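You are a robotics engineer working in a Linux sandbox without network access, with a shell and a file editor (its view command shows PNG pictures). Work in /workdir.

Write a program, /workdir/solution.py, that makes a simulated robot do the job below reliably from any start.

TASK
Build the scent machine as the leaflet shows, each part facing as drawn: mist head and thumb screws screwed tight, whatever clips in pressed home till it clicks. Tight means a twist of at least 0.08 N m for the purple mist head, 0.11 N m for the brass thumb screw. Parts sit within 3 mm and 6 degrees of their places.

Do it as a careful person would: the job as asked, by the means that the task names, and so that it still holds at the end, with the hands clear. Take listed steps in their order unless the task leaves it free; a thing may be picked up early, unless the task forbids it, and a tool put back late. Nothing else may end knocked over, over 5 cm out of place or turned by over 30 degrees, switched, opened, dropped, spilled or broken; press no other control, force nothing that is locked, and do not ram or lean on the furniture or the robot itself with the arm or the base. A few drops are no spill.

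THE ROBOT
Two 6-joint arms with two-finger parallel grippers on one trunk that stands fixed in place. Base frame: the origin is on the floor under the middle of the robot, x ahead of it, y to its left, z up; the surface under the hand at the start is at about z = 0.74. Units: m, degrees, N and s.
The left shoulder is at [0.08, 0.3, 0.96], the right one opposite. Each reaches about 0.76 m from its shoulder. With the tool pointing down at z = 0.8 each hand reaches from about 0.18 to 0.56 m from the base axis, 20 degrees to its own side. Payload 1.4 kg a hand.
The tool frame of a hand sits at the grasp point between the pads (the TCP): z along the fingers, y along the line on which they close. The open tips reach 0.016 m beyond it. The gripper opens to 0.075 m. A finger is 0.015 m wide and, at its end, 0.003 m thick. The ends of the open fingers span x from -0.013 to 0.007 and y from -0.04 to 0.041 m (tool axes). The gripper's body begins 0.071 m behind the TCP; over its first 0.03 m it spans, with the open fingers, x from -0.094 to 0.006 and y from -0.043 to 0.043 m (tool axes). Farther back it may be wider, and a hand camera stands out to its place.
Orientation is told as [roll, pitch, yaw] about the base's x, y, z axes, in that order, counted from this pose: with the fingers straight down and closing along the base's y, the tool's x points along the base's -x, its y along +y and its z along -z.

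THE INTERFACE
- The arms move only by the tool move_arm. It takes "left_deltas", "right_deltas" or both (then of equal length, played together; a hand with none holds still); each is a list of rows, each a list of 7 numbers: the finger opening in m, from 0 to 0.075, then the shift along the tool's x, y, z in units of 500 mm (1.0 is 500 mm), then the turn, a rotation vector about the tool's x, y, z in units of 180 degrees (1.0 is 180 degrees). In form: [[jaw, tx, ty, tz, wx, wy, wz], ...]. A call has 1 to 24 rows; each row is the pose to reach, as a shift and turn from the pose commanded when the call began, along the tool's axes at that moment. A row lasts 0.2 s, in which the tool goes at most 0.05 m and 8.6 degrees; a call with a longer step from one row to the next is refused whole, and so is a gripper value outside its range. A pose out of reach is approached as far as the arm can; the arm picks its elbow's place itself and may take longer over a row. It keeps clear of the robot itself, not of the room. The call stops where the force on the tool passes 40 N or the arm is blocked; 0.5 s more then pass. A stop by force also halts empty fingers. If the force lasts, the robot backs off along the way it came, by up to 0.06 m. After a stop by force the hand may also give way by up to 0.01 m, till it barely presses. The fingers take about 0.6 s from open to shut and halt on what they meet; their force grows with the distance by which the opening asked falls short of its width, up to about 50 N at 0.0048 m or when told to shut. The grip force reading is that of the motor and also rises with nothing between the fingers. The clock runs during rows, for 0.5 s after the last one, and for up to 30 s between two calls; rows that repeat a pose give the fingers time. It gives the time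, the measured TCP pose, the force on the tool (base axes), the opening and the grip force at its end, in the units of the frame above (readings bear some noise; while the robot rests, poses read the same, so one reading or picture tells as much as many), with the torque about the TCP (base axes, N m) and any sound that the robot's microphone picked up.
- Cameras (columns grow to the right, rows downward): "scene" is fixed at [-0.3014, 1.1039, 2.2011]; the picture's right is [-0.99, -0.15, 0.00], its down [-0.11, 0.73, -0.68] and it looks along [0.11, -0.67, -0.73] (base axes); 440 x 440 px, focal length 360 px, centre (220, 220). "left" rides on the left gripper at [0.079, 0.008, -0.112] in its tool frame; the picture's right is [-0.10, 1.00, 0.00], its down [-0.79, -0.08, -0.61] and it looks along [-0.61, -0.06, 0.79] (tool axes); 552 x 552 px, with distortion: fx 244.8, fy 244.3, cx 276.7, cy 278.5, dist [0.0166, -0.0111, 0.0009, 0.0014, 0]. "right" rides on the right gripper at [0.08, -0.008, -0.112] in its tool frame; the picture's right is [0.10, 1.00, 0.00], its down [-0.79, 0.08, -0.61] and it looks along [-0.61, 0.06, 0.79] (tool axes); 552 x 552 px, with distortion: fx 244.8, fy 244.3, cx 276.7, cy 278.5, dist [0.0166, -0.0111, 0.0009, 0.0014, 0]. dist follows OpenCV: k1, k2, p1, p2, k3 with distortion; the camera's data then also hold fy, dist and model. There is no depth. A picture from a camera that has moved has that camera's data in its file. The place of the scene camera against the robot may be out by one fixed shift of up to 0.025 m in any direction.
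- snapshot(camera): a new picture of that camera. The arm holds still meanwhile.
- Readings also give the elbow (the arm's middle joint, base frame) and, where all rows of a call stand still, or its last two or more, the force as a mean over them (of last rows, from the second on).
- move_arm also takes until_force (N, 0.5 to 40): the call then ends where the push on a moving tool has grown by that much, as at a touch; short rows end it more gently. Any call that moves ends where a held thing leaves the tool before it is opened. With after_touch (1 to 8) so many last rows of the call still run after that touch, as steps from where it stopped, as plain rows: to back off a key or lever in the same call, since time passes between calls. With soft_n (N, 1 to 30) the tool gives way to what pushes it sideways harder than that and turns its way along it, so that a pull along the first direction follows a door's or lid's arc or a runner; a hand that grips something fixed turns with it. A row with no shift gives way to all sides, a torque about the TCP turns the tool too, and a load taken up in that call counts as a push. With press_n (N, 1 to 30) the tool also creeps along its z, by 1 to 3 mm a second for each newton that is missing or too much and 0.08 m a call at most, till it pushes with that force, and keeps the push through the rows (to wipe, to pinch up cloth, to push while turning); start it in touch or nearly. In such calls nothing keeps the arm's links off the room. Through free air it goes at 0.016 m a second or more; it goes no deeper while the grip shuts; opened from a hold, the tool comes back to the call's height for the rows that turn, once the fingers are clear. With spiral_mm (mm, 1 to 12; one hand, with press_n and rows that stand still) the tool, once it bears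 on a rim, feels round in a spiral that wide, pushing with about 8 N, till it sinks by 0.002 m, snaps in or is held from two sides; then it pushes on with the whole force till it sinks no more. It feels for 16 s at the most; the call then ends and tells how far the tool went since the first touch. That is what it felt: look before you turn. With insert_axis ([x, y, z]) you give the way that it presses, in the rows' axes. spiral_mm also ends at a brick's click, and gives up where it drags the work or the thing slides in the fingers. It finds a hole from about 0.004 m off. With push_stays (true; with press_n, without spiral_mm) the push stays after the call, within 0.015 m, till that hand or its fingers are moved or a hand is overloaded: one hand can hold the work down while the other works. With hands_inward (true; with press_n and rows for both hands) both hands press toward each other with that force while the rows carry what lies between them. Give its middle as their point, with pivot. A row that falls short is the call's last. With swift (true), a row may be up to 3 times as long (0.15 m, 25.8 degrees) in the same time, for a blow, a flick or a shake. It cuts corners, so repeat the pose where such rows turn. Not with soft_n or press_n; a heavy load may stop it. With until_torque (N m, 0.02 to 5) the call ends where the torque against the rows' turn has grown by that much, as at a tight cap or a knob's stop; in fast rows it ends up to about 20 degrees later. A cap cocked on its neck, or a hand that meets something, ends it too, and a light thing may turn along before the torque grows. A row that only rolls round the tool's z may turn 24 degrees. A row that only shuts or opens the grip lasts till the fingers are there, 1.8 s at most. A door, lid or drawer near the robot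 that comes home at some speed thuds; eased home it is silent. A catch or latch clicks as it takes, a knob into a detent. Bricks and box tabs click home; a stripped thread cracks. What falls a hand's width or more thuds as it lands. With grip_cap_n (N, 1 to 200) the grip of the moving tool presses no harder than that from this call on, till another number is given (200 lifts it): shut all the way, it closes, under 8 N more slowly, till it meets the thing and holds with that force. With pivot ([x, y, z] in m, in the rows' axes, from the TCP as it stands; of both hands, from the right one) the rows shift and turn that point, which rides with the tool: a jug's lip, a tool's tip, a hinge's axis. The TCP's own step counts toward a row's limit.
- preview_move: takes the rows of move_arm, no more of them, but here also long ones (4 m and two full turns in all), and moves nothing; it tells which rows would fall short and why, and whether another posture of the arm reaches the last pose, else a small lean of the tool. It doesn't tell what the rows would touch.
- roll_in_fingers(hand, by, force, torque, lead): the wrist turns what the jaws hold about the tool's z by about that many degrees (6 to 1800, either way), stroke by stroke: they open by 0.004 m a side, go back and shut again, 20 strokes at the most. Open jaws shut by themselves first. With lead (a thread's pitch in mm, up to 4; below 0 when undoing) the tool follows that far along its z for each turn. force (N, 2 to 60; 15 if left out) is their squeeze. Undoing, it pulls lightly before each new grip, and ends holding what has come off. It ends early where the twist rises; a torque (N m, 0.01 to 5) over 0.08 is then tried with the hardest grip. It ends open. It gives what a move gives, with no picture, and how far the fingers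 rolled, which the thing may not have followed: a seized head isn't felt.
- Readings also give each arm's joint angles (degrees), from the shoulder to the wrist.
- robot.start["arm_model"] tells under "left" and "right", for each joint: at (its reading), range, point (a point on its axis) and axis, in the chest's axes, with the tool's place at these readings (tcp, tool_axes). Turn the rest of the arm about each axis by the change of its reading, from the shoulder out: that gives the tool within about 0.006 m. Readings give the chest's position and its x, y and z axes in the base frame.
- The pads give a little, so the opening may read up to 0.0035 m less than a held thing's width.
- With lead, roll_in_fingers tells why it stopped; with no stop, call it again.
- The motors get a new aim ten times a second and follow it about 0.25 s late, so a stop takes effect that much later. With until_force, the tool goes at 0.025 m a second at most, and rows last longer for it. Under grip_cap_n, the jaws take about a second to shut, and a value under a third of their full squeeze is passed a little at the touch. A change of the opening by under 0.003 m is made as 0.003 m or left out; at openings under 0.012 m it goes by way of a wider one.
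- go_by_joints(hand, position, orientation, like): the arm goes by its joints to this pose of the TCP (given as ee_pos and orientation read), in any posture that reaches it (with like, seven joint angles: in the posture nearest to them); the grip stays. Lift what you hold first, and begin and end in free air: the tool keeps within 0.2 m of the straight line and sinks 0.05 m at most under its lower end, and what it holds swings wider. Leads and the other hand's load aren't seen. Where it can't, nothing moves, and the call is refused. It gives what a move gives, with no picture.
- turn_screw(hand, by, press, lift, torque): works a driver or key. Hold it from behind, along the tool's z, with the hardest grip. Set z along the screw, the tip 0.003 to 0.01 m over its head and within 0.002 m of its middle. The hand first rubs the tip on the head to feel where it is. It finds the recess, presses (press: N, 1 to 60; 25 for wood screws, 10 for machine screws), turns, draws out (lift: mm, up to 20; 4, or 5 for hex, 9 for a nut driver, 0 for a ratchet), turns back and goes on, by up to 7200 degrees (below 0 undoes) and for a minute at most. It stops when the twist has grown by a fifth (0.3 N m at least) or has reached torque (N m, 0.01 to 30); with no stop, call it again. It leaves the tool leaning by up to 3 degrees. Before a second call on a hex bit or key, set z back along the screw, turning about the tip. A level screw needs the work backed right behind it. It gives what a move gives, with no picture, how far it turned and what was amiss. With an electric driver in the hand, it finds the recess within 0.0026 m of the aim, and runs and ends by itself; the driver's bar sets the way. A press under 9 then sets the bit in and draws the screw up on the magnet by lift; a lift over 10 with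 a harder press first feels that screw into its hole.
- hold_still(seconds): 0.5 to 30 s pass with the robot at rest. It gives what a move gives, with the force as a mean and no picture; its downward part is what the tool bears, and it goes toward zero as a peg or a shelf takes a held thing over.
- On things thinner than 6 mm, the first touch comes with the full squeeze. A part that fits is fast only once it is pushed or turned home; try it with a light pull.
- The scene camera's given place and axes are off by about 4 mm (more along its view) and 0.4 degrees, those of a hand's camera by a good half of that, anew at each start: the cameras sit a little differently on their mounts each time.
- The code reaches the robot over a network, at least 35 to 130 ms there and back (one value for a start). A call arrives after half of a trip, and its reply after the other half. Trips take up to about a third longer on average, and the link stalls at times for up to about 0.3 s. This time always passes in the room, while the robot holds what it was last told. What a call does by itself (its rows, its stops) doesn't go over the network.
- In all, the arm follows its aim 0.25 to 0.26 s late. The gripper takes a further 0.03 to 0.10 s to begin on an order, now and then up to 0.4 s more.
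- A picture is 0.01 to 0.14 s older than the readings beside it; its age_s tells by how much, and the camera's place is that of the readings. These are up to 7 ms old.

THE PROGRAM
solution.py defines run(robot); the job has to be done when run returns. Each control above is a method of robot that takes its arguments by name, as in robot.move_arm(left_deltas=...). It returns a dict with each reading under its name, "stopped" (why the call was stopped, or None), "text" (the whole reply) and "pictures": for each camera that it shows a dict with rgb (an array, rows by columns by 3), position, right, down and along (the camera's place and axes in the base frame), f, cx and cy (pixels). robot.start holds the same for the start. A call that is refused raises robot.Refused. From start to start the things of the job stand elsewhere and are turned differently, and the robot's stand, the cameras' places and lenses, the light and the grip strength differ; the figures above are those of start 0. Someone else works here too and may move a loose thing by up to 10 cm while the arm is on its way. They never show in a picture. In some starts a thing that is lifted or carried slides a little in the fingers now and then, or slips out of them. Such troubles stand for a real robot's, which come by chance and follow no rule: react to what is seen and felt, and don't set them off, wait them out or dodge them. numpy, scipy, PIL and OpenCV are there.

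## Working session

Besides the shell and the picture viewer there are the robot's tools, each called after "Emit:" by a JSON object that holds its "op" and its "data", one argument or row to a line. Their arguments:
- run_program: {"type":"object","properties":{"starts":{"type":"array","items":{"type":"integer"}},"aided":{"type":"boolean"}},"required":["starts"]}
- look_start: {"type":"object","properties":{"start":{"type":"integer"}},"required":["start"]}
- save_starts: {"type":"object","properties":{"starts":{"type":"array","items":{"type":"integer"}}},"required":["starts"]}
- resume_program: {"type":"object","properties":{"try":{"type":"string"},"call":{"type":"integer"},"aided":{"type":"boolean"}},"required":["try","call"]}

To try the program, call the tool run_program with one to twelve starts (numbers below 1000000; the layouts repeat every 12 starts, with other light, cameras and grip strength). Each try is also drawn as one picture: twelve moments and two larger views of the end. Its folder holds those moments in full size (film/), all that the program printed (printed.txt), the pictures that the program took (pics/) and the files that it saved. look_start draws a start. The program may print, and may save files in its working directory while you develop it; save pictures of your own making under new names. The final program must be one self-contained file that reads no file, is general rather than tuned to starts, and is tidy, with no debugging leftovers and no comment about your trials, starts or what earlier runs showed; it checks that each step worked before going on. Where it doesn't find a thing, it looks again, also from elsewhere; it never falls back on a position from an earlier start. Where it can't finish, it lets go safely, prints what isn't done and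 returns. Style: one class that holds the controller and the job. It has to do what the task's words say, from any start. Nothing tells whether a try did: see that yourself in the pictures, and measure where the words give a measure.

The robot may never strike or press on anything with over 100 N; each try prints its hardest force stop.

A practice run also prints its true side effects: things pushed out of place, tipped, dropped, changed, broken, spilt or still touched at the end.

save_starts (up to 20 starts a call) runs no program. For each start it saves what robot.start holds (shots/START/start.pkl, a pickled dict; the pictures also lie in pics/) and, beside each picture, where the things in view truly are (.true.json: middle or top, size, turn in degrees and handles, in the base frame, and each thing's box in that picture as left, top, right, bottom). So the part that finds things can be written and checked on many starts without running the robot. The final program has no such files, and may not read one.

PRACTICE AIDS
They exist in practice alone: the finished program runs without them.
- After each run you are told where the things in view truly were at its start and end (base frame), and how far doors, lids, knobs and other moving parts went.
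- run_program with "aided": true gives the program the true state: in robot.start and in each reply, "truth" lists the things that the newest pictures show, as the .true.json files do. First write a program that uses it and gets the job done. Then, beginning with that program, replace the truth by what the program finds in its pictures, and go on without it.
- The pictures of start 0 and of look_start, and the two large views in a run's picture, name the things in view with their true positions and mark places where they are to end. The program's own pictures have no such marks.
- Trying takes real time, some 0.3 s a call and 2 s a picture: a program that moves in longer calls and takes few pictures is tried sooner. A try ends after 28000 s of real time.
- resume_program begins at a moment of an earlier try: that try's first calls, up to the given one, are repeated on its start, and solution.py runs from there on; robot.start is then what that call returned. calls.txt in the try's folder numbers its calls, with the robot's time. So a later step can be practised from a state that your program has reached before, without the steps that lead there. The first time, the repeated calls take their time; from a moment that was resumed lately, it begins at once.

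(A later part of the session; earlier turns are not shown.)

```bash
cd /workdir; cat src/a_geom.py src/b_shapes.py
```

```text
"""Builds the scent machine with two arms, guided by the hand cameras.

Lengths are in mm and angles in degrees, in the robot's base axes with the table top at z = 0.
Poses are 4x4 matrices; most helpers also take stacks of them.
"""
from functools import lru_cache, partial
from itertools import islice
from types import SimpleNamespace

import cv2
import numpy as np
from numpy.linalg import inv, norm
from scipy.ndimage import distance_transform_edt
from scipy.optimize import least_squares
from scipy.spatial.transform import Rotation

# ---------------------------------------------------------------- rigid motions


def at(x=0.0, y=0.0, z=0.0):
    """A pure shift."""
    p = np.stack(np.broadcast_arrays(x, y, z), -1)
    T = np.zeros(p.shape[:-1] + (4, 4)) + np.eye(4)
    T[..., :3, 3] = p
    return T


def about(axis, degrees):
    """A pure turn about the x, y or z axis."""
    a, k = np.radians(degrees), "xyz".index(axis)
    i, j = (k + 1) % 3, (k + 2) % 3
    T = np.zeros(np.shape(a) + (4, 4)) + np.eye(4)
    T[..., i, i] = T[..., j, j] = np.cos(a)
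    T[..., j, i], T[..., i, j] = np.sin(a), -np.sin(a)
    return T


def apply(T, points):
    return points @ np.swapaxes(T[..., :3, :3], -1, -2) + T[..., None, :3, 3]


def nudged(T, step):
    """T shifted by step[:3] and turned about its own origin by the rotation vector step[3:]."""
    step = np.asarray(step, float)
    turn = Rotation.from_rotvec(step[..., 3:].reshape(-1, 3), degrees=True).as_matrix()
    out = at(*np.moveaxis(T[..., :3, 3] + step[..., :3], -1, 0))
    out[..., :3, :3] = turn.reshape(step.shape[:-1] + (3, 3)) @ T[..., :3, :3]
    return out


def step_between(A, B):
    """The step with which nudged() takes A to B."""
    turn = B[..., :3, :3] @ np.swapaxes(A[..., :3, :3], -1, -2)
    w = Rotation.from_matrix(turn.reshape(-1, 3, 3)).as_rotvec(degrees=True)
    return np.concatenate([B[..., :3, 3] - A[..., :3, 3], w.reshape(turn.shape[:-1])], -1)


def apart(A, B):
    """Distance and angle between two poses."""
    step = step_between(A, B)
    return norm(step[..., :3], axis=-1), norm(step[..., 3:], axis=-1)


def unit(v):
    return v / (norm(v, axis=-1, keepdims=True) + 1e-12)


def slope(v):
    """The angle of a unit vector from straight up."""
    return np.degrees(np.arccos(np.clip(v[..., 2], -1, 1)))


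def levelled(T, z):
    """T set upright at the height z."""
    return at(T[0, 3], T[1, 3], z) @ about("z", np.degrees(np.arctan2(T[1, 0], T[0, 0])))


def spread(shift, turn):
    """A pose covariance from standard deviations (numbers, or one for each axis)."""
    return np.diag(np.r_[np.ones(3) * shift, np.ones(3) * turn] ** 2)


def carried(cov, T):
    """A pose covariance in the axes that T leads to."""
    R = np.kron(np.eye(2), T[:3, :3])
    return R @ cov @ R.T


# ---------------------------------------------------------------- the arms

SIDE = {"left": 1.0, "right": -1.0}
OTHER = {"left": "right", "right": "left"}
TABLE_HEIGHT = 740.0
DOWN = about("y", 180)
JOINT_MIN = np.array([-148.0, -88, 2, -88, 2, -118])
JOINT_MAX = np.array([173.0, 118, 175, 88, 178, 118])
SHOULDER_X, SHOULDER_Y, SHOULDER_Z, SHOULDER_OUT = 60.0, 300.0, 220.0, 20.0
UPPER_ARM, FOREARM, FOREARM_RISE, WRIST = 264.0, 245.0, 60.0, 74.0
WRIST_TO_TCP = np.array([44.0, 0.0, 166.3])


def forward(hand, q):
    """The tool pose for six joint angles."""
    s = SIDE[hand]
    q1, q2, q3, q4, q5, q6 = np.moveaxis(np.asarray(q, float), -1, 0)
    return (at(SHOULDER_X, s * SHOULDER_Y, SHOULDER_Z) @ about("z", -s * q1) @ at(SHOULDER_OUT)
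            @ about("y", q2) @ at(z=UPPER_ARM) @ about("y", q3 - 90) @ at(FOREARM, 0, FOREARM_RISE)
            @ about("y", q4 - 90) @ at(z=-WRIST) @ about("x", s * (q5 - 90)) @ about("z", s * q6)
            @ DOWN @ at(*WRIST_TO_TCP))


def inverse(hand, T):
    """Joint angles for a tool pose, and the room left to the limits (below 0: out of reach)."""
    s, R = SIDE[hand], T[..., :3, :3]
    wrist = T[..., :3, 3] - R @ WRIST_TO_TCP - [SHOULDER_X, s * SHOULDER_Y, SHOULDER_Z]
    heading = np.arctan2(wrist[..., 1], wrist[..., 0])
    c, n = np.cos(heading), np.sin(heading)

    def in_arm_plane(v):
        return v[..., 0] * c + v[..., 1] * n, v[..., 1] * c - v[..., 0] * n, v[..., 2]

    out, left, up = in_arm_plane(R[..., 2])
    roll, pitch = np.arcsin(np.clip(left, -1, 1)), np.arctan2(-out, -up)
    cp, sp = np.cos(pitch), np.sin(pitch)
    out, left, up = in_arm_plane(-R[..., 0])
    spin = np.arctan2(left * np.cos(roll) + (out * sp + up * cp) * np.sin(roll), out * cp - up * sp)
    reach = np.hypot(wrist[..., 0], wrist[..., 1]) - SHOULDER_OUT + WRIST * sp
    height = wrist[..., 2] + WRIST * cp
    lower, span = np.hypot(FOREARM, FOREARM_RISE), np.hypot(reach, height)
    bend = np.arccos(np.clip((span ** 2 - UPPER_ARM ** 2 - lower ** 2) / (2 * UPPER_ARM * lower), -1, 1))
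    q2 = np.arctan2(reach, height) - np.arctan2(lower * np.sin(bend), UPPER_ARM + lower * np.cos(bend))
    q3 = bend + np.arctan2(FOREARM_RISE, FOREARM)
    q = np.degrees(np.stack([-s * heading, q2, q3, pitch + np.pi - q2 - q3, np.pi / 2 + s * roll, s * spin], -1))
    return q, np.minimum(np.minimum(q - JOINT_MIN, JOINT_MAX - q).min(-1), UPPER_ARM + lower - span)


def joint_errors(errors, q):
    """What the joint readings miss: an offset each, and the give of the arm under its own weight."""
    upper = np.sin(np.radians(q[..., 1]))
    lower = np.sin(np.radians(q[..., 1] + q[..., 2] - 10))
    tool = np.sin(np.radians(q[..., 1] + q[..., 2] + q[..., 3]))
    load = np.stack([upper + 0.6 * lower + 0.25 * tool, lower + 0.4 * tool, tool], -1)
    out = errors[:6] + 0 * q
    out[..., 1:4] += errors[6:9] * load
    return out


def true_pose(hand, errors, q):
    """Where the tool truly is. errors: 6 joint offsets, 3 gives, the arm's shift, the fingers' nudge."""
    return at(*errors[9:12]) @ forward(hand, q + joint_errors(errors, q)) @ nudged(np.eye(4), errors[12:])


def joints_for(hand, errors, T):
    """The joint readings at which the tool is truly at T, and the room left to the limits."""
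    q, room = inverse(hand, at(*-errors[9:12]) @ T @ inv(nudged(np.eye(4), errors[12:])))
    q = q - joint_errors(errors, q - errors[:6])
    return q, np.minimum(room, np.minimum(q - JOINT_MIN, JOINT_MAX - q).min(-1))


# ---------------------------------------------------------------- solids made of convex pieces


def prism(low, high, colour, sharp=True, rims=True):
    """A convex piece between two rings of corners, both counter-clockwise seen from the second."""
    return SimpleNamespace(corners=np.array([low, high], float), colour=colour, sharp=sharp, rims=rims, depth=0)


def rectangle(x0, x1, y0, y1, z):
    return [(x0, y0, z), (x1, y0, z), (x1, y1, z), (x0, y1, z)]


def box(length, width, z0, z1, colour, x=0.0, y=0.0):
    sides = x - length / 2, x + length / 2, y - width / 2, y + width / 2
    return prism(rectangle(*sides, z0), rectangle(*sides, z1), colour)


def rounded_box(length, width, radius, z0, z1, colour):
    a = np.radians(np.arange(4)[:, None] * 90 + [0, 45, 90]).ravel()
    middles = np.repeat([(1, 1), (-1, 1), (-1, -1), (1, -1)], 3, 0) * [length / 2 - radius, width / 2 - radius]
    ring = middles + radius * np.c_[np.cos(a), np.sin(a)]
    return prism(np.c_[ring, 0 * a + z0], np.c_[ring, 0 * a + z1], colour, sharp=False)


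def cylinder(diameter, z0, z1, colour, x=0.0, y=0.0, top=None):
    a = np.radians(np.arange(0, 360, 18) + 9)
    rings = [np.c_[x + 0.504 * d * np.cos(a), y + 0.504 * d * np.sin(a), 0 * a + z]
             for d, z in ((diameter, z0), (top or diameter, z1))]
    return prism(*rings, colour, sharp=False)


def disc(diameter, z, colour, x=0.0, y=0.0):
    """A round mark or hole on an upper face."""
    return cylinder(diameter, z - 0.8, z + 0.1, colour, x, y)


def patch(length, width, z, colour, x=0.0, y=0.0):
    """A square-cornered mark or pocket on an upper face."""
    return box(length, width, z - 0.8, z + 0.1, colour, x, y)


def pocket(mark, depth):
    """Makes a mark the mouth of a pocket."""
    mark.depth = depth
    return mark


def placed(T, pieces):
    return [prism(*apply(T, p.corners), p.colour, p.sharp, p.rims) for p in pieces]


def solid(pieces, spacing=1.5):
    """Bounding planes and edge samples of a union of convex pieces."""
    planes, edges, count, faces = [], [], 0, 2 + max(piece.corners.shape[1] for piece in pieces)
    for piece in pieces:
        low, high = piece.corners
        n = len(low)
        ring, on = np.arange(n), (np.arange(n) + 1) % n
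        side = unit(np.cross(low[on] - low, high - low))
        up = np.tile(unit(np.cross(low[1] - low[0], low[2] - low[1])), (n, 1))
        normals = np.r_[side, up[:1], -up[:1]]
        planes.append(np.resize(np.c_[normals, (normals * np.r_[low, high[:1], low[:1]]).sum(1)], (faces, 4)))
        kinds = [(on, on + n, side, side[on], (piece.sharp, False))]
        if piece.rims:
            kinds += [(ring, on, side, -up, (True, True)), (ring + n, on + n, side, up, (True, True))]
        edges += [np.c_[a + count, b + count, n1, n2, np.tile(flags, (n, 1))] for a, b, n1, n2, flags in kinds]
        count += 2 * n
    corners, edges = np.concatenate([p.corners.reshape(-1, 3) for p in pieces]), np.concatenate(edges)
    length = norm(corners[edges[:, 1].astype(int)] - corners[edges[:, 0].astype(int)], axis=1)
    repeats = np.ceil(length / spacing).astype(int) * (length > 1 - 0.4 * edges[:, 9])
    share = np.concatenate([(np.arange(k) + 0.5) / k for k in repeats if k])
    edges, length = np.repeat(edges, repeats, 0), np.repeat(length / np.maximum(repeats, 1), repeats)
    ends = edges[:, :2].astype(int)
    along = corners[ends[:, 1]] - corners[ends[:, 0]]
    points = corners[ends[:, 0]] + share[:, None] * along
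    centres = np.array([p.corners.mean((0, 1)) for p in pieces])
    shape = SimpleNamespace(pieces=pieces, planes=np.array(planes), corners=corners, centres=centres,
                            radii=np.array([norm(p.corners - c, axis=2).max() for p, c in zip(pieces, centres)]),
                            radius=norm(corners, axis=1).max(), templates=None)
    keep = depth_in(shape, points) < 0.3
    shape.points, shape.tangents, shape.lengths = points[keep], unit(along[keep]), length[keep]
    shape.normals, shape.sharp = edges[keep, 2:8].reshape(-1, 2, 3), edges[keep, 8] > 0
    shape.ends, shape.share = ends[keep], share[keep]  #DBG
    return shape


def depth_in(shape, points):
    """How deep each point lies in a solid; below 0 it is at least that far outside."""
    flat = points.reshape(-1, 3)
    depth = [(planes[:, 3] - flat @ planes[:, :3].T).min(1) for planes in shape.planes]
    return np.max(depth, 0).reshape(points.shape[:-1])


def cast(shape, origins, rays):
    """How far each ray runs till it enters a solid, and which piece it meets there."""
    origins = np.broadcast_to(origins, rays.shape)
    along = rays @ shape.centres.T - (rays * origins).sum(1)[:, None]
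    away = (shape.centres ** 2).sum(1) - 2 * origins @ shape.centres.T + (origins ** 2).sum(1)[:, None]
    i, k = np.nonzero(away - along ** 2 < shape.radii ** 2)
    planes = shape.planes[k]
    gap = planes[..., 3] - 0.05 - np.einsum("ijk,ik->ij", planes[..., :3], origins[i])
    rate = np.einsum("ijk,ik->ij", planes[..., :3], rays[i]) + 1e-12
    enter = np.where(rate < 0, gap / rate, 0).max(1)
    hit = enter < np.where(rate > 0, gap / rate, np.inf).min(1)
    run = np.full(along.shape, np.inf)
    run[i[hit], k[hit]] = enter[hit]
    return run.min(1), run.argmin(1)


def skin(pieces, spacing):
    """Points strewn over the faces of some pieces."""
    points = []
    for piece in pieces:
        low, high = piece.corners
        rings = list(np.linspace(low, high, int(norm(high - low, axis=1).max() / spacing) + 2))
        for cap in piece.corners if piece.rims else ():
            rings += list(np.linspace(cap, cap * 0 + cap.mean(0), int(norm(cap.std(0)) / spacing) + 2)[1:])
        for ring in rings:
            for a, b in zip(ring, np.roll(ring, -1, 0)):
                points += list(np.linspace(a, b, int(norm(b - a) / spacing) + 1, endpoint=False))
    points = np.array(points)
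    return points[np.unique(np.round(points / (0.6 * spacing)), axis=0, return_index=True)[1]]


# ---------------------------------------------------------------- the kit and the gripper

DECK, TRAY_FLOOR = 17.0, 6.0
SCREW_POSTS = (-34, 48), (96, -48)


def chassis_pieces():
    pieces = [box(230, 135, 0, 4, "grey"), box(217, 122, 4, DECK, "grey"),
              pocket(patch(37, 37, DECK, "grey", 68, 25), 13), pocket(disc(28, DECK, "grey", -12, 18), 13),
              pocket(patch(41, 13, DECK, "grey", -8, -22), 13), pocket(patch(41, 9, DECK, "grey", -8, -46), 13),
              pocket(patch(51, 3.4, DECK, None, 66, -20), 13),
              cylinder(12, DECK, 74, "grey", 45, -47), cylinder(6, 74, 89, "grey", 45, -47),
              cylinder(12, DECK, 47, "grey", 22, 18), cylinder(6, 47, 54.3, "grey", 22, 18)]
    for x, y in SCREW_POSTS:
        pieces += [cylinder(13, DECK, 77, "grey", x, y), disc(5.3, 77, None, x, y)]
    for s in (-1, 1):
        pieces += [box(2.8, 97.5, DECK, 29.5, "black", -75 + 27.4 * s),
                   cylinder(8.5, DECK, 30.5, "black", -75, 53.5 * s), cylinder(6, 30.5, 38.6, "black", -75, 53.5 * s)]
        pieces += [box(5.7, width, DECK, 24.3, "black", -75 + 19 * s, y)
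                   for y, width in ((-47.4, 2.7), (-25.5, 9.8), (0, 9.8), (25.5, 9.8), (47.4, 2.7))]
    return pieces


def tray_pieces(fittings):
    pieces = [box(260, 280, 0, 6, "grey")]
    for s in (-1, 1):
        pieces += [box(260, 3.5, 6, 10, "grey", 0, 138.25 * s), box(3.5, 273, 6, 10, "grey", 128.25 * s)]
    if not fittings:
        return pieces + [box(66, 122, 6, 11, "grey", -83, -70)] + [
            pocket(patch(52.4, 10.3, 11, "grey", -83, y), 2) for y in (-115, -85, -55, -25)]
    for x, length, width, top, slot in ((-85, 56, 26, 18, (41.5, 13.5)), (0, 56, 22, 18, (41.5, 9.5)),
                                        (85, 64, 18, 17, (51.5, 3.9))):
        pieces += [box(length, width, 6, top, "grey", x, -100), pocket(patch(*slot, top, None, x, -100), 10)]
    return pieces + [box(80, 24, 6, 20, "grey", 50, -30), disc(6, 20, None, 24, -30), disc(6, 20, None, 76, -30),
                     box(26, 26, 6, 46, "grey", 0, 100), disc(7, 46, None, 0, 100)]


def cover_pieces():
    holes = [(6.3, x, y) for x, y in SCREW_POSTS] + [(8, 45, -47), (12.8, 68, 25)]
    return [box(224, 129, 0, 76, "white"), box(59, 14.7, 76, 95, "wood", -2, -5)] + [
        disc(d, 76, None, x, y) for d, x, y in holes]


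UPRIGHT = about("x", 90)  # stands flat pieces on edge, their upper faces toward -y
SHAPES = {
    "parts tray": solid(tray_pieces(False), 3),
    "fittings tray": solid(tray_pieces(True), 3),
    "chassis": solid(chassis_pieces(), 2),
    "cover": solid(cover_pieces(), 2),
    "leaflet": solid([prism(rectangle(-210, 210, -96.5, -93, 0), rectangle(-210, 210, 38, 41.5, 265), "white")], 4),
    "strap": solid([box(16, 120, -5, 5, "red")] + [cylinder(6.4, -5.1, 5.1, None, 0, y) for y in (-53.5, 53.5)]),
    "cell": solid(placed(about("y", 90), [cylinder(14.5, -25, 9, "blue"), cylinder(14.5, 9, 24.2, "white")])),
    "mist head": solid([cylinder(30, -24, 12, "purple"), cylinder(10, 12, 24, "purple")]),
    "card": solid(placed(UPRIGHT, [box(50, 38, -1.2, 1.2, "green"), box(16, 12, 1.2, 9, "black", -10, 2),
                                   box(10, 10, 1.2, 6, "black", 12, 6)]
                         + [box(2.7, 7.5, -1.3, 1.3, "gold", x, -15) for x in range(-20, 21, 5)])),
    "bridge": solid([box(50, 14, -7, 7, "orange")]),
    "bottle": solid([rounded_box(36, 36, 2, -23, 13, "brown"), cylinder(17.5, 13, 23, "brown"), disc(8.5, 23, "brown")]),
    "filter": solid([box(40, 8, -20, 20, "yellow"), box(33, 8.2, -16.5, 16.5, "white")]),
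    "screw": solid([cylinder(4.8, -12, 1, "brass"), cylinder(20, 1, 12, "brass")]),
    "fan": solid(placed(UPRIGHT, [box(40, 40, -6, 6, "black"), cylinder(14, -6.1, 6.1, "grey")])),
    "wheel": solid([cylinder(22, -7, 7, "black")]),
    "pump": solid([cylinder(27, -25, 0, "grey"), cylinder(27, 0, 17, "white"), cylinder(6, 17, 25, "white")]),
    "tube": solid([cylinder(5.6, -23.5, 15, "white"), cylinder(14, 15, 23.5, "white")]),
    "nozzle": solid([cylinder(22, -9.5, 1.5, None), cylinder(22, 1.5, 9.5, "white", top=10), disc(5, 9.5, "black")]),
}
# The ways in which each part can rest square on a flat top, the usual one first.
RESTING = {kind: about("x", [0, 90, 180]) for kind in ("mist head", "bottle", "screw", "pump", "tube", "nozzle")} | {
    "strap": about("y", [0, 90]), "cell": about("y", [0, 90, 270]), "card": about("x", [90, 270, 0]),
    "bridge": about("x", [0]), "filter": about("x", [0, 90]), "fan": about("x", [0, 90]), "wheel": about("x", [0, 90])}
COVER_TO_TRAY = at(y=-69)  # the kit comes with the cover on the back half of the parts tray
LANDMARKS = ("chassis", "parts tray", "fittings tray")

# Sections through a finger, from the tip back: z, the span in x, and the span in y beyond half the opening.
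FINGER = [(16, -4.5, 6.1, 0, 2.7), (5.6, -15.7, 5.7, 0.25, 5), (-8.4, -27.9, 4.9, 0.9, 8),
          (-28.4, -46.4, 5.2, 2.4, 16), (-50.4, -77.2, 4.9, 3.5, 25.4), (-58, -98, 5, 3.5, 28), (-72, -98, 5, 0, 28)]


def finger_pieces(jaw, sections=len(FINGER)):
    pieces = []
    for s in (-1, 1):
        rings = np.array([rectangle(x0, x1, *sorted((s * (jaw / 2 + y0), s * (jaw / 2 + y1))), z)
                          for z, x0, x1, y0, y1 in FINGER[:sections]])
        pieces += [prism(rings[0] - [0, 0, 0.9], rings[0], None)]
        pieces += [prism(back, front, None, rims=False) for front, back in zip(rings, rings[1:])]
    return pieces


HAND_BODY = [box(104, 96, -104, -62, None, -44), cylinder(70, -205, -104, None, -44),
             box(34, 44, -140, -98, None, 82), box(80, 30, -150, -122, None, 30)]


JAW_OPEN = 75.0
```

```bash
cd /workdir; cat src/c_vision.py src/d_search.py src/e_plan.py
```

```text
# ---------------------------------------------------------------- seeing

EDGE_NOISE = 0.6  # pixels, for one of many neighbouring edge samples


def project(view, points):
    """Pixels and depths of points in a view."""
    local = (points - view.T[:3, 3]) @ view.T[:3, :3]
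    depth = np.maximum(local[..., 2], 1.0)
    return local[..., :2] / depth[..., None] * view.focal + view.centre, depth


def pixel_index(image, pixels):
    rows, columns = image.shape
    return (np.clip(pixels[..., 1] + 0.5, 0, rows - 1).astype("i4") * columns
            + np.clip(pixels[..., 0] + 0.5, 0, columns - 1).astype("i4"))


def pick_pixels(image, pixels):
    """The values of an image at the nearest pixels, taken from its border beyond it."""
    return image.take(pixel_index(image, pixels))


def in_sight(view, points, things):
    """Which points are inside the picture and hidden neither by the gripper nor by these things."""
    clear = pick_pixels(view.free, project(view, points)[0]) > 0
    eye = view.T[:3, 3]
    for thing in things:
        i = np.flatnonzero(clear)
        rays, middle = points[i] - eye, thing.T[:3, 3] - eye
        distance = norm(rays, axis=1)
        rays /= distance[:, None]
        near = middle @ middle - (rays @ middle) ** 2 < thing.shape.radius ** 2
        if near.any():
            run = cast(thing.shape, apply(inv(thing.T), eye[None])[0], rays[near] @ thing.T[:3, :3])[0]
            clear[i[near]] = run > distance[near] - 3
    return clear


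def visible_edges(view, shape, T, others):
    """The edge samples of a solid that a view shows, and which way is outward at its outline."""
    eye = apply(inv(T), view.T[None, :3, 3])[0]
    rays = shape.points - eye
    facing = np.einsum("ijk,ik->ij", shape.normals, rays) < 0
    i = np.flatnonzero((facing[:, 0] != facing[:, 1]) | facing[:, 0] & shape.sharp)
    i = i[in_sight(view, apply(T, shape.points[i]), others)]
    i = i[cast(shape, eye, unit(rays[i]))[0] > norm(rays[i], axis=1) - 1]
    return i, facing[i, 0] != facing[i, 1]


def match_edges(view, pixels, normals, reach):
    """How far along its normal each sample finds an edge in the picture, and how clear that is."""
    steps = np.arange(-reach - 1, reach + 1.1, 0.5)
    across = normals[:, None, ::-1] * [0.8, -0.8]
    lines = pixels[:, None] + steps[:, None] * normals[:, None]
    profile = sum(cv2.remap(view.image, (lines + k * across).astype("f4"), None, cv2.INTER_CUBIC) / 192
                  for k in (-1, 0, 1))
    change = norm(profile[:, 2:] - profile[:, :-2], axis=2)
    peaks = (change[:, 1:-1] >= change[:, :-2]) & (change[:, 1:-1] > change[:, 2:])
    merit = peaks * np.sqrt(change[:, 1:-1]) * np.exp(-(steps[2:-2] / reach) ** 2)
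    best = merit.argmax(1)
    a, b, c = (change[np.arange(len(best)), best + k] for k in range(3))
    offset = steps[best + 2] + 0.25 * (a - c) / np.minimum(a - 2 * b + c, -1e-6)
    return offset, (merit.max(1) > 0) * np.clip((b - 4) / 12, 0, 1)


def edge_terms(view, shape, T, samples, pivot, reach, shift=0.0):
    """For edge samples: how a nudge about the pivot moves them in the picture, and where they should be."""
    i, outline = samples
    points, R = apply(T, shape.points[i]), T[:3, :3]
    pixels, depth = project(view, points)
    rays = points - view.T[:3, 3]
    sideways = unit(np.cross(rays, shape.tangents[i] @ R.T))
    sideways *= np.where((sideways * (shape.normals[i].sum(1) @ R.T)).sum(1) < 0, -1, 1)[:, None]
    flat = (sideways @ view.T[:3, :3])[:, :2]
    rate = sideways * (view.focal[0] / depth / (norm(flat, axis=1) + 1e-6))[:, None]
    offset, clarity = match_edges(view, pixels + shift, unit(flat), reach)
    size = shape.lengths[i] * view.focal[0] / depth * norm(np.cross(unit(rays), shape.tangents[i] @ R.T), axis=1)
    rates = np.c_[rate, np.radians(np.cross(points - pivot, rate)), outline, unit(flat)]
    return rates, offset, clarity, np.minimum(size / 2, 1)


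def fit_edges(pairs, T, cov, reaches=(3, 2, 2, 1.5, 1.5), prior=None, slack=0.01):
    """Moves the pose T till the edges fixed to it match the pictures.

    pairs holds (view, solid, its pose in T, things that may hide it). The pose is drawn toward
    prior (T if none) with the covariance cov. One more unknown takes up the blur that makes
    outlines seem wider or narrower, and each pair may slide in its picture by about slack pixels.
    Gives the pose, its covariance, the share of the edges that were found, and their number.
    """
    prior, slides = T if prior is None else prior, np.zeros((len(pairs), 2))
    stiffness = np.diag(np.r_[np.zeros(6), 1 / 0.2 ** 2, np.full(slides.size, 1 / slack ** 2)])
    stiffness[:6, :6] = inv(cov)
    result = SimpleNamespace(T=T, cov=cov, support=0.0, count=0.0, information=np.zeros((6, 6)))
    for k, reach in enumerate(reaches):
        if k % 3 == 0:
            seen = [visible_edges(view, shape, T @ place, others) for view, shape, place, others in pairs]
        terms = []
        for n, (view, shape, place, _) in enumerate(pairs):
            if len(seen[n][0]):
                rates, *rest = edge_terms(view, shape, T @ place, seen[n], T[:3, 3], reach, slides[n])
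                terms.append([np.c_[rates[:, :7], np.kron(np.eye(len(pairs))[n], rates[:, 7:])], *rest])
        if not terms:
            return result
        J, offset, clarity, size = map(np.concatenate, zip(*terms))
        pull, step = stiffness @ np.r_[step_between(T, prior), 0, -slides.ravel()], np.zeros(len(stiffness))
        for scale in (reach / 2, reach / 3, reach / 4):
            weight = clarity * size / (1 + ((offset - J @ step) / scale) ** 2) / EDGE_NOISE ** 2
            H = J.T @ (J * weight[:, None]) + stiffness
            step = np.linalg.solve(H, J.T @ (weight * offset) + pull)
        T, slides = nudged(T, step[:6]), slides + step[7:].reshape(-1, 2)
    found = np.sqrt(clarity) * (np.abs(offset - J @ step) < 0.8)
    result.T, result.cov, result.count = T, inv(H)[:6, :6], size.sum()
    result.support = (found * size).sum() / (size.sum() + 5)
    result.information = inv(result.cov) - stiffness[:6, :6]
    return result


TABLE_COLOUR = np.array([112.0, 138.0, 117.0])
# Each colour after white balance on the table: hue (None: neutral), its tolerance, ranges of saturation and value.
COLOURS = {
    None: (0, 0, 2, 2, 9, 9),
    "table": (131, 40, 0.11, 0.34, 0.2, 0.9),
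    "grey": (None, 0, -1, 0.27, 0.15, 0.8),
    "white": (None, 0, -1, 0.2, 0.52, 9),
    "black": (None, 0, -1, 0.4, 0.001, 0.27),
    "blue": (222, 18, 0.5, 2, 0.15, 9),
    "red": (356, 11, 0.5, 2, 0.2, 9),
    "green": (138, 22, 0.42, 2, 0.12, 9),
    "gold": (70, 35, 0.4, 2, 0.2, 9),
    "yellow": (53, 6, 0.55, 2, 0.35, 9),
    "brass": (43, 9, 0.55, 2, 0.2, 9),
    "orange": (21, 9, 0.72, 2, 0.42, 9),
    "brown": (20, 12, 0.35, 2, 0.2, 0.55),
    "wood": (30, 14, 0.3, 9, 0.2, 9),
    "purple": (275, 20, 0.4, 2, 0.15, 9),
}
COLOUR_INDEX = {name: k for k, name in enumerate(COLOURS)}
CONFUSED = {"brass": ["brass", "yellow", "gold"], "brown": ["brown", "orange", "wood"]}
SURE, LIKELY = 1.0, 0.6  # merits of a fit
INNER, OUTER = 64, 48  # template points within and just around an outline


@lru_cache
def colour_table():
    """How well each RGB value, cut to 6 bits a channel, fits each colour."""
    rgb = (np.indices((64, 64, 64)).reshape(3, -1, 1).transpose(1, 2, 0) + 0.5) / 64
    h, s, v = cv2.cvtColor(rgb.astype("f4"), cv2.COLOR_RGB2HSV)[:, 0].T

    def ramp(x):
        return np.clip(x + 0.5, 0, 1)

    red, green, blue = rgb[:, 0].T
    neutral = ramp((0.1 - (green - (red + blue) / 2) / np.maximum(v, 0.3)) / 0.06)
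    fits = []
    for name, (hue, wide, s0, s1, v0, v1) in COLOURS.items():
        soft = 0.9 if name in ("white", "black") else 0.35
        fits.append((neutral if hue is None else ramp((wide - np.abs((h - hue + 180) % 360 - 180)) / (wide / 2 + 1)))
                    * ramp((s - s0) / (0.04 + 0.2 * abs(s0))) * ramp((s1 - s) / (0.04 + 0.2 * s1))
                    * ramp(np.log(v / v0) / soft) * ramp(np.log(v1 / v) / soft))
    return np.stack(fits, 1).astype("f4")


def table_gain(rgb):
    """The channel gains that give the table its usual colour, or None where too little of it shows."""
    pixels = cv2.blur(rgb[:330], (5, 5))[::4, ::4].reshape(-1, 3) + 1.0
    tint = np.log(pixels[:, ::2] / pixels[:, 1:2]) - np.log(TABLE_COLOUR[::2] / TABLE_COLOUR[1])
    fits = (np.abs(tint.mean(1)) < 0.1) & (np.abs(tint).max(1) < 0.22) & (pixels[:, 1] > 70)
    if fits.sum() < 1200:
        return None
    fits &= norm(tint - np.median(tint[fits], 0), axis=1) < 0.07
    return TABLE_COLOUR / np.median(pixels[fits], 0) if fits.sum() > 600 else None


def make_view(picture, gain, T):
    """An undistorted, white-balanced picture with the pose of its camera."""
    K = np.array([[picture["f"], 0, picture["cx"]], [0, picture["fy"], picture["cy"]], [0, 0, 1]])
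    size = picture["rgb"].shape[1], int(0.635 * len(picture["rgb"]))  # the gripper's body fills the rest
    lens = cv2.initUndistortRectifyMap(K, np.array(picture["dist"]), None, K, size, cv2.CV_32FC2)[0]
    image = cv2.remap((picture["rgb"] * gain).astype("f4"), lens, None, cv2.INTER_CUBIC)
    image = cv2.GaussianBlur(image, (0, 0), 0.5)
    bits = np.clip(cv2.GaussianBlur(image, (0, 0), 0.5) / 4, 0, 63).astype("i4")
    free = np.zeros(size[::-1], "u1")
    free[6:-6, 6:-6] = 1
    return SimpleNamespace(image=(64 * image).astype("i2"), codes=bits[..., 0] << 12 | bits[..., 1] << 6 | bits[..., 2],
                           free=free, T=T, focal=K[[0, 1], [0, 1]], centre=K[:2, 2])


def outline_mask(view, pieces, T, margin):
    """The pixels that some pieces cover, widened by a margin."""
    mask = np.zeros_like(view.free)
    for piece in pieces:
        corners = piece.corners.reshape(-1, 3)
        pixels, depth = project(view, apply(T, corners))
        if depth.min() < 15 < depth.max():
            pixels, depth = project(view, apply(T, np.linspace(corners[:, None], corners, 20).reshape(-1, 3)))
        if depth.max() > 15:
            cv2.fillConvexPoly(mask, cv2.convexHull(np.round(pixels[depth > 15]).astype("i4")), 1)
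    return cv2.dilate(mask, np.ones((2 * margin + 1,) * 2))


def without(view, things, colours=COLOURS):
    """A copy of a view in which the pieces of these things that have these colours are blotted out."""
    free = view.free.copy()
    for thing in things:
        free[outline_mask(view, [p for p in thing.shape.pieces if p.colour in colours], thing.T, 2) > 0] = 0
    return SimpleNamespace(**dict(vars(view), free=free))


@lru_cache
def directions(count=160):
    """Unit vectors spread evenly over the sphere."""
    z, a = 1 - (2 * np.arange(count) + 1) / count, np.arange(count) * np.pi * (3 - 5 ** 0.5)
    return np.c_[np.sqrt(1 - z * z) * np.cos(a), np.sqrt(1 - z * z) * np.sin(a), z]


def templates(shape):
    """For each viewing direction: points within the solid's outline and just around it, with their colours."""
    if shape.templates is None:
        colours = np.array([COLOUR_INDEX[p.colour] for p in shape.pieces])
        pitch, points, labels = 0.7 + shape.radius / 45, [], []
        for d in directions():
            axes = np.linalg.svd(d[None])[2][1:]
            flat = shape.corners @ axes.T
            a, b = np.meshgrid(*(np.arange(lo - 3 * pitch, hi + 3 * pitch, pitch)
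                                 for lo, hi in zip(flat.min(0), flat.max(0))))
            origins = np.c_[a.ravel(), b.ravel()] @ axes + d * shape.radius
            run, piece = cast(shape, origins, -d + 0 * origins)
            hit = np.isfinite(run)
            gap, (row, column) = distance_transform_edt(~hit.reshape(a.shape), return_indices=True)
            nearest = (row * a.shape[1] + column).ravel()
            usable = colours[piece[nearest]] > 0
            usable |= ~usable.any()
            sets = np.flatnonzero(hit & usable), np.flatnonzero(~hit & (gap.ravel() < 2.9) & (usable | ~hit))
            k = np.concatenate([s[np.linspace(0, len(s) - 1, n).astype(int)] for s, n in zip(sets, (INNER, OUTER))])
            points.append(origins[k] - d * run[nearest[k], None])
            labels.append(colours[piece[nearest[k]]])
        shape.templates = np.array(points), np.array(labels)
    return shape.templates


def main_colour(shape):
    return next(piece.colour for piece in shape.pieces if piece.colour not in (None, "grey"))


def colour_middle(shape):
    points, labels = templates(shape)
    return points[:, :INNER][labels[:, :INNER] == COLOUR_INDEX[main_colour(shape)]].mean(0)


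def likeness(views, shape, T, others=None):
    """How well a solid at each pose explains the colours: 1 if they fill its outline and end there."""
    points, labels = templates(shape)
    total, weights = 0.0, 0.05
    for view in views:
        toward = np.einsum("nij,ni->nj", T[:, :3, :3], view.T[:3, 3] - T[:, :3, 3])
        k = (toward @ directions().T).argmax(1)
        world = apply(T, points[k])
        flat = pixel_index(view.free, project(view, world)[0])
        clear = view.free.take(flat)
        if others is not None:
            clear = in_sight(view, world.reshape(-1, 3), others).reshape(flat.shape)
        fits = colour_table().take(view.codes.take(flat) * len(COLOURS) + labels[k]) * clear
        inner, outer = clear[:, :INNER].sum(1), clear[:, INNER:].sum(1)
        weight = inner / INNER * 200 / np.maximum(norm(toward, axis=1), 150)
        total += weight * (fits[:, :INNER].sum(1) / (inner + 2) - fits[:, INNER:].sum(1) / (outer + 2))
        weights += weight
    return total / weights


def climb(score, T, sigma, rng, rounds=8, tries=40):
    """Improves each pose by random trials that narrow from round to round; gives poses and scores."""
    for scale in np.geomspace(1, 0.2, rounds):
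        steps = rng.normal(size=(len(T), tries, 6)) * sigma * scale
        steps[:, 0] = 0
        scores = score(nudged(T[:, None], steps).reshape(-1, 4, 4)).reshape(len(T), tries)
        best = np.take_along_axis(steps, np.argsort(-scores)[:, :4, None], 1)
        T = nudged(T, np.average(best, 1, [4, 2, 1, 1]))
    return T, score(T)


def calibrate(errors, sightings, mounts):
    """Fits the arms' errors and the landmarks' places to all sightings of landmarks; gives the errors."""
    marks = list({id(s.thing): s.thing for s in sightings}.values())
    usual = np.r_[[2.0] * 6, [0.5] * 3, 4, 4, 6, [0.8] * 3, [0.15] * 3]
    stacks = []
    for k, hand in enumerate(SIDE):
        own = [s for s in sightings if s.hand == hand]
        if own:
            stacks.append((k, hand, np.array([s.q for s in own]), np.array([mounts[hand] @ s.seen for s in own]),
                           [[m is s.thing for m in marks].index(True) for s in own],
                           np.array([np.linalg.cholesky(inv(s.cov)).T for s in own])))

    def places(x):
        return at(*x[36:].reshape(-1, 3).T[:2]) @ about("z", x[38::3])

    def misfit(x):
        parts = [x[:36] / np.tile(usual, 2)]
        for k, hand, q, seen, index, weight in stacks:
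            off = step_between(places(x)[index], true_pose(hand, x[18 * k:18 * k + 18], q) @ seen)
            off = np.einsum("nij,nj->ni", weight, off)
            parts.append((off / (1 + (off ** 2).sum(1, keepdims=True) / robust) ** 0.25).ravel())
        return np.concatenate(parts)

    robust = 25.0
    start = [[m.T[0, 3], m.T[1, 3], np.degrees(np.arctan2(m.T[1, 0], m.T[0, 0]))] for m in marks]
    x = least_squares(misfit, np.r_[errors["left"], errors["right"], np.ravel(start)], max_nfev=20).x
    for mark, T in zip(marks, places(x)):
        mark.T = T
    return {"left": x[:18], "right": x[18:36]}


# ---------------------------------------------------------------- room for the gripper

MAP_CORNER, MAP_SIZE = np.array([150.0, -800.0]), (900, 1600)  # one cell a millimetre


def relief_of(things):
    """The height of the highest thing over each spot of the table."""
    relief = np.zeros(MAP_SIZE, "u1")
    for thing in things:
        layer, slices = np.zeros_like(relief), []
        for piece in thing.shape.pieces:
            rings = apply(thing.T, piece.corners)
            if np.ptp(rings[..., 2], axis=1).max() > 2 or norm(np.ptp(rings.mean(1), axis=0)[:2]) > 2:
                rings = np.linspace(rings, np.roll(rings, 1, 1), 12)
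                rings = np.linspace(rings[:, 0], rings[:, 1], 24)
            corners = rings.reshape(-1, 3)
            top = corners[:, 2].max()
            for z in top - 2 * np.unique((top - corners[:, 2]) // 2):
                slices.append((z, z - piece.depth, corners[corners[:, 2] > z - 2.01, :2]))
        for _, z, corners in sorted(slices, key=lambda s: s[0]):
            outline = cv2.convexHull(np.round(8 * (corners - MAP_CORNER)[:, ::-1]).astype("i4"))
            cv2.fillConvexPoly(layer, outline, int(np.clip(round(z), 0, 255)), shift=3)
        relief = np.maximum(relief, layer)
    return relief


def widened(relief, radius):
    """A relief whose heights reach that much farther sideways, or less far if the radius is below 0."""
    kernel = cv2.getStructuringElement(cv2.MORPH_ELLIPSE, (2 * abs(radius) + 1,) * 2)
    return (cv2.dilate if radius > 0 else cv2.erode)(relief, kernel)


def height(relief, points):
    k = np.clip(points[..., :2] - MAP_CORNER + 0.5, 0, np.subtract(MAP_SIZE, 1)).astype(np.intp)
    return relief[k[..., 0], k[..., 1]]


def gap_over(relief, points):
    """How far the lowest of each set of points stays above a relief."""
    return (points[..., 2] - height(relief, points)).min(-1)


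@lru_cache
def hull_points(kind):
    return skin(SHAPES[kind].pieces, SHAPES[kind].radius / 3.5)


def unrest(ground, kind, T):
    """By how much a part at each pose would hover over the ground or stick in it."""
    points = apply(T, hull_points(kind))
    return np.maximum(gap_over(ground.wide, points) - 1.5, 0) + np.maximum(-gap_over(ground.narrow, points) - 1.5, 0)


@lru_cache
def hand_skin():
    """Points on the shut gripper, near its tips and farther back; a fourth number tells which finger each is on."""
    tips, shanks = finger_pieces(0, 3), finger_pieces(0)
    near = skin(tips, 3.5)
    far = skin([piece for piece in shanks if piece.corners[..., 2].max() < -8], 9)
    body = skin(HAND_BODY, 16)
    return (np.c_[near, np.where(near[:, 1] < 0, -1, 1)],
            np.r_[np.c_[far, np.sign(far[:, 1])], np.c_[body, np.zeros(len(body))]])


def hand_points(jaw):
    """The two sets of points on the gripper, for an opening or for each of several."""
    half = np.asarray(jaw, float)[..., None, None] / 2
    return [points[:, :3] + points[:, 3:] * half * [0, 1, 0] for points in hand_skin()]


def crowding(room, T, jaw):
    """A price for how tightly the gripper is hemmed in at each pose; infinite where it collides."""
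    price, left, jaw = np.zeros(len(T)), np.arange(len(T)), np.broadcast_to(jaw, len(T))
    near, far = (apply(T, points) for points in hand_points(jaw))
    for fine, coarse, cost in ((6, 12, 0.5), (3, 8, 1.5), (1, 5, np.inf)):
        left = left[(gap_over(room[fine], near[left]) < 1) | (gap_over(room[coarse], far[left]) < coarse / 2)]
        price[left] = cost
    return price


def stepped(A, B, shift, turn):
    """Poses along the straight way from A to B, at most that far and that many degrees apart."""
    distance, angle = apart(A, B)
    count = int(max(distance / shift, angle / turn)) + 1
    return nudged(A, np.outer(np.arange(1, count + 1) / count, step_between(A, B)))


def thinned(path, shift, turn):
    """As few poses of a dense path as keep the steps within these limits."""
    distance, angle = apart(path[:-1], path[1:])
    progress = np.r_[0, np.cumsum(np.maximum(distance / shift, angle / turn))]
    marks = np.linspace(0, progress[-1], int(progress[-1]) + 2)[1:]
    k = np.clip(np.searchsorted(progress, marks), 1, len(path) - 1)
    share = (marks - progress[k - 1]) / np.maximum(progress[k] - progress[k - 1], 1e-9)
    return nudged(path[k - 1], share[:, None] * step_between(path[k - 1], path[k]))
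```

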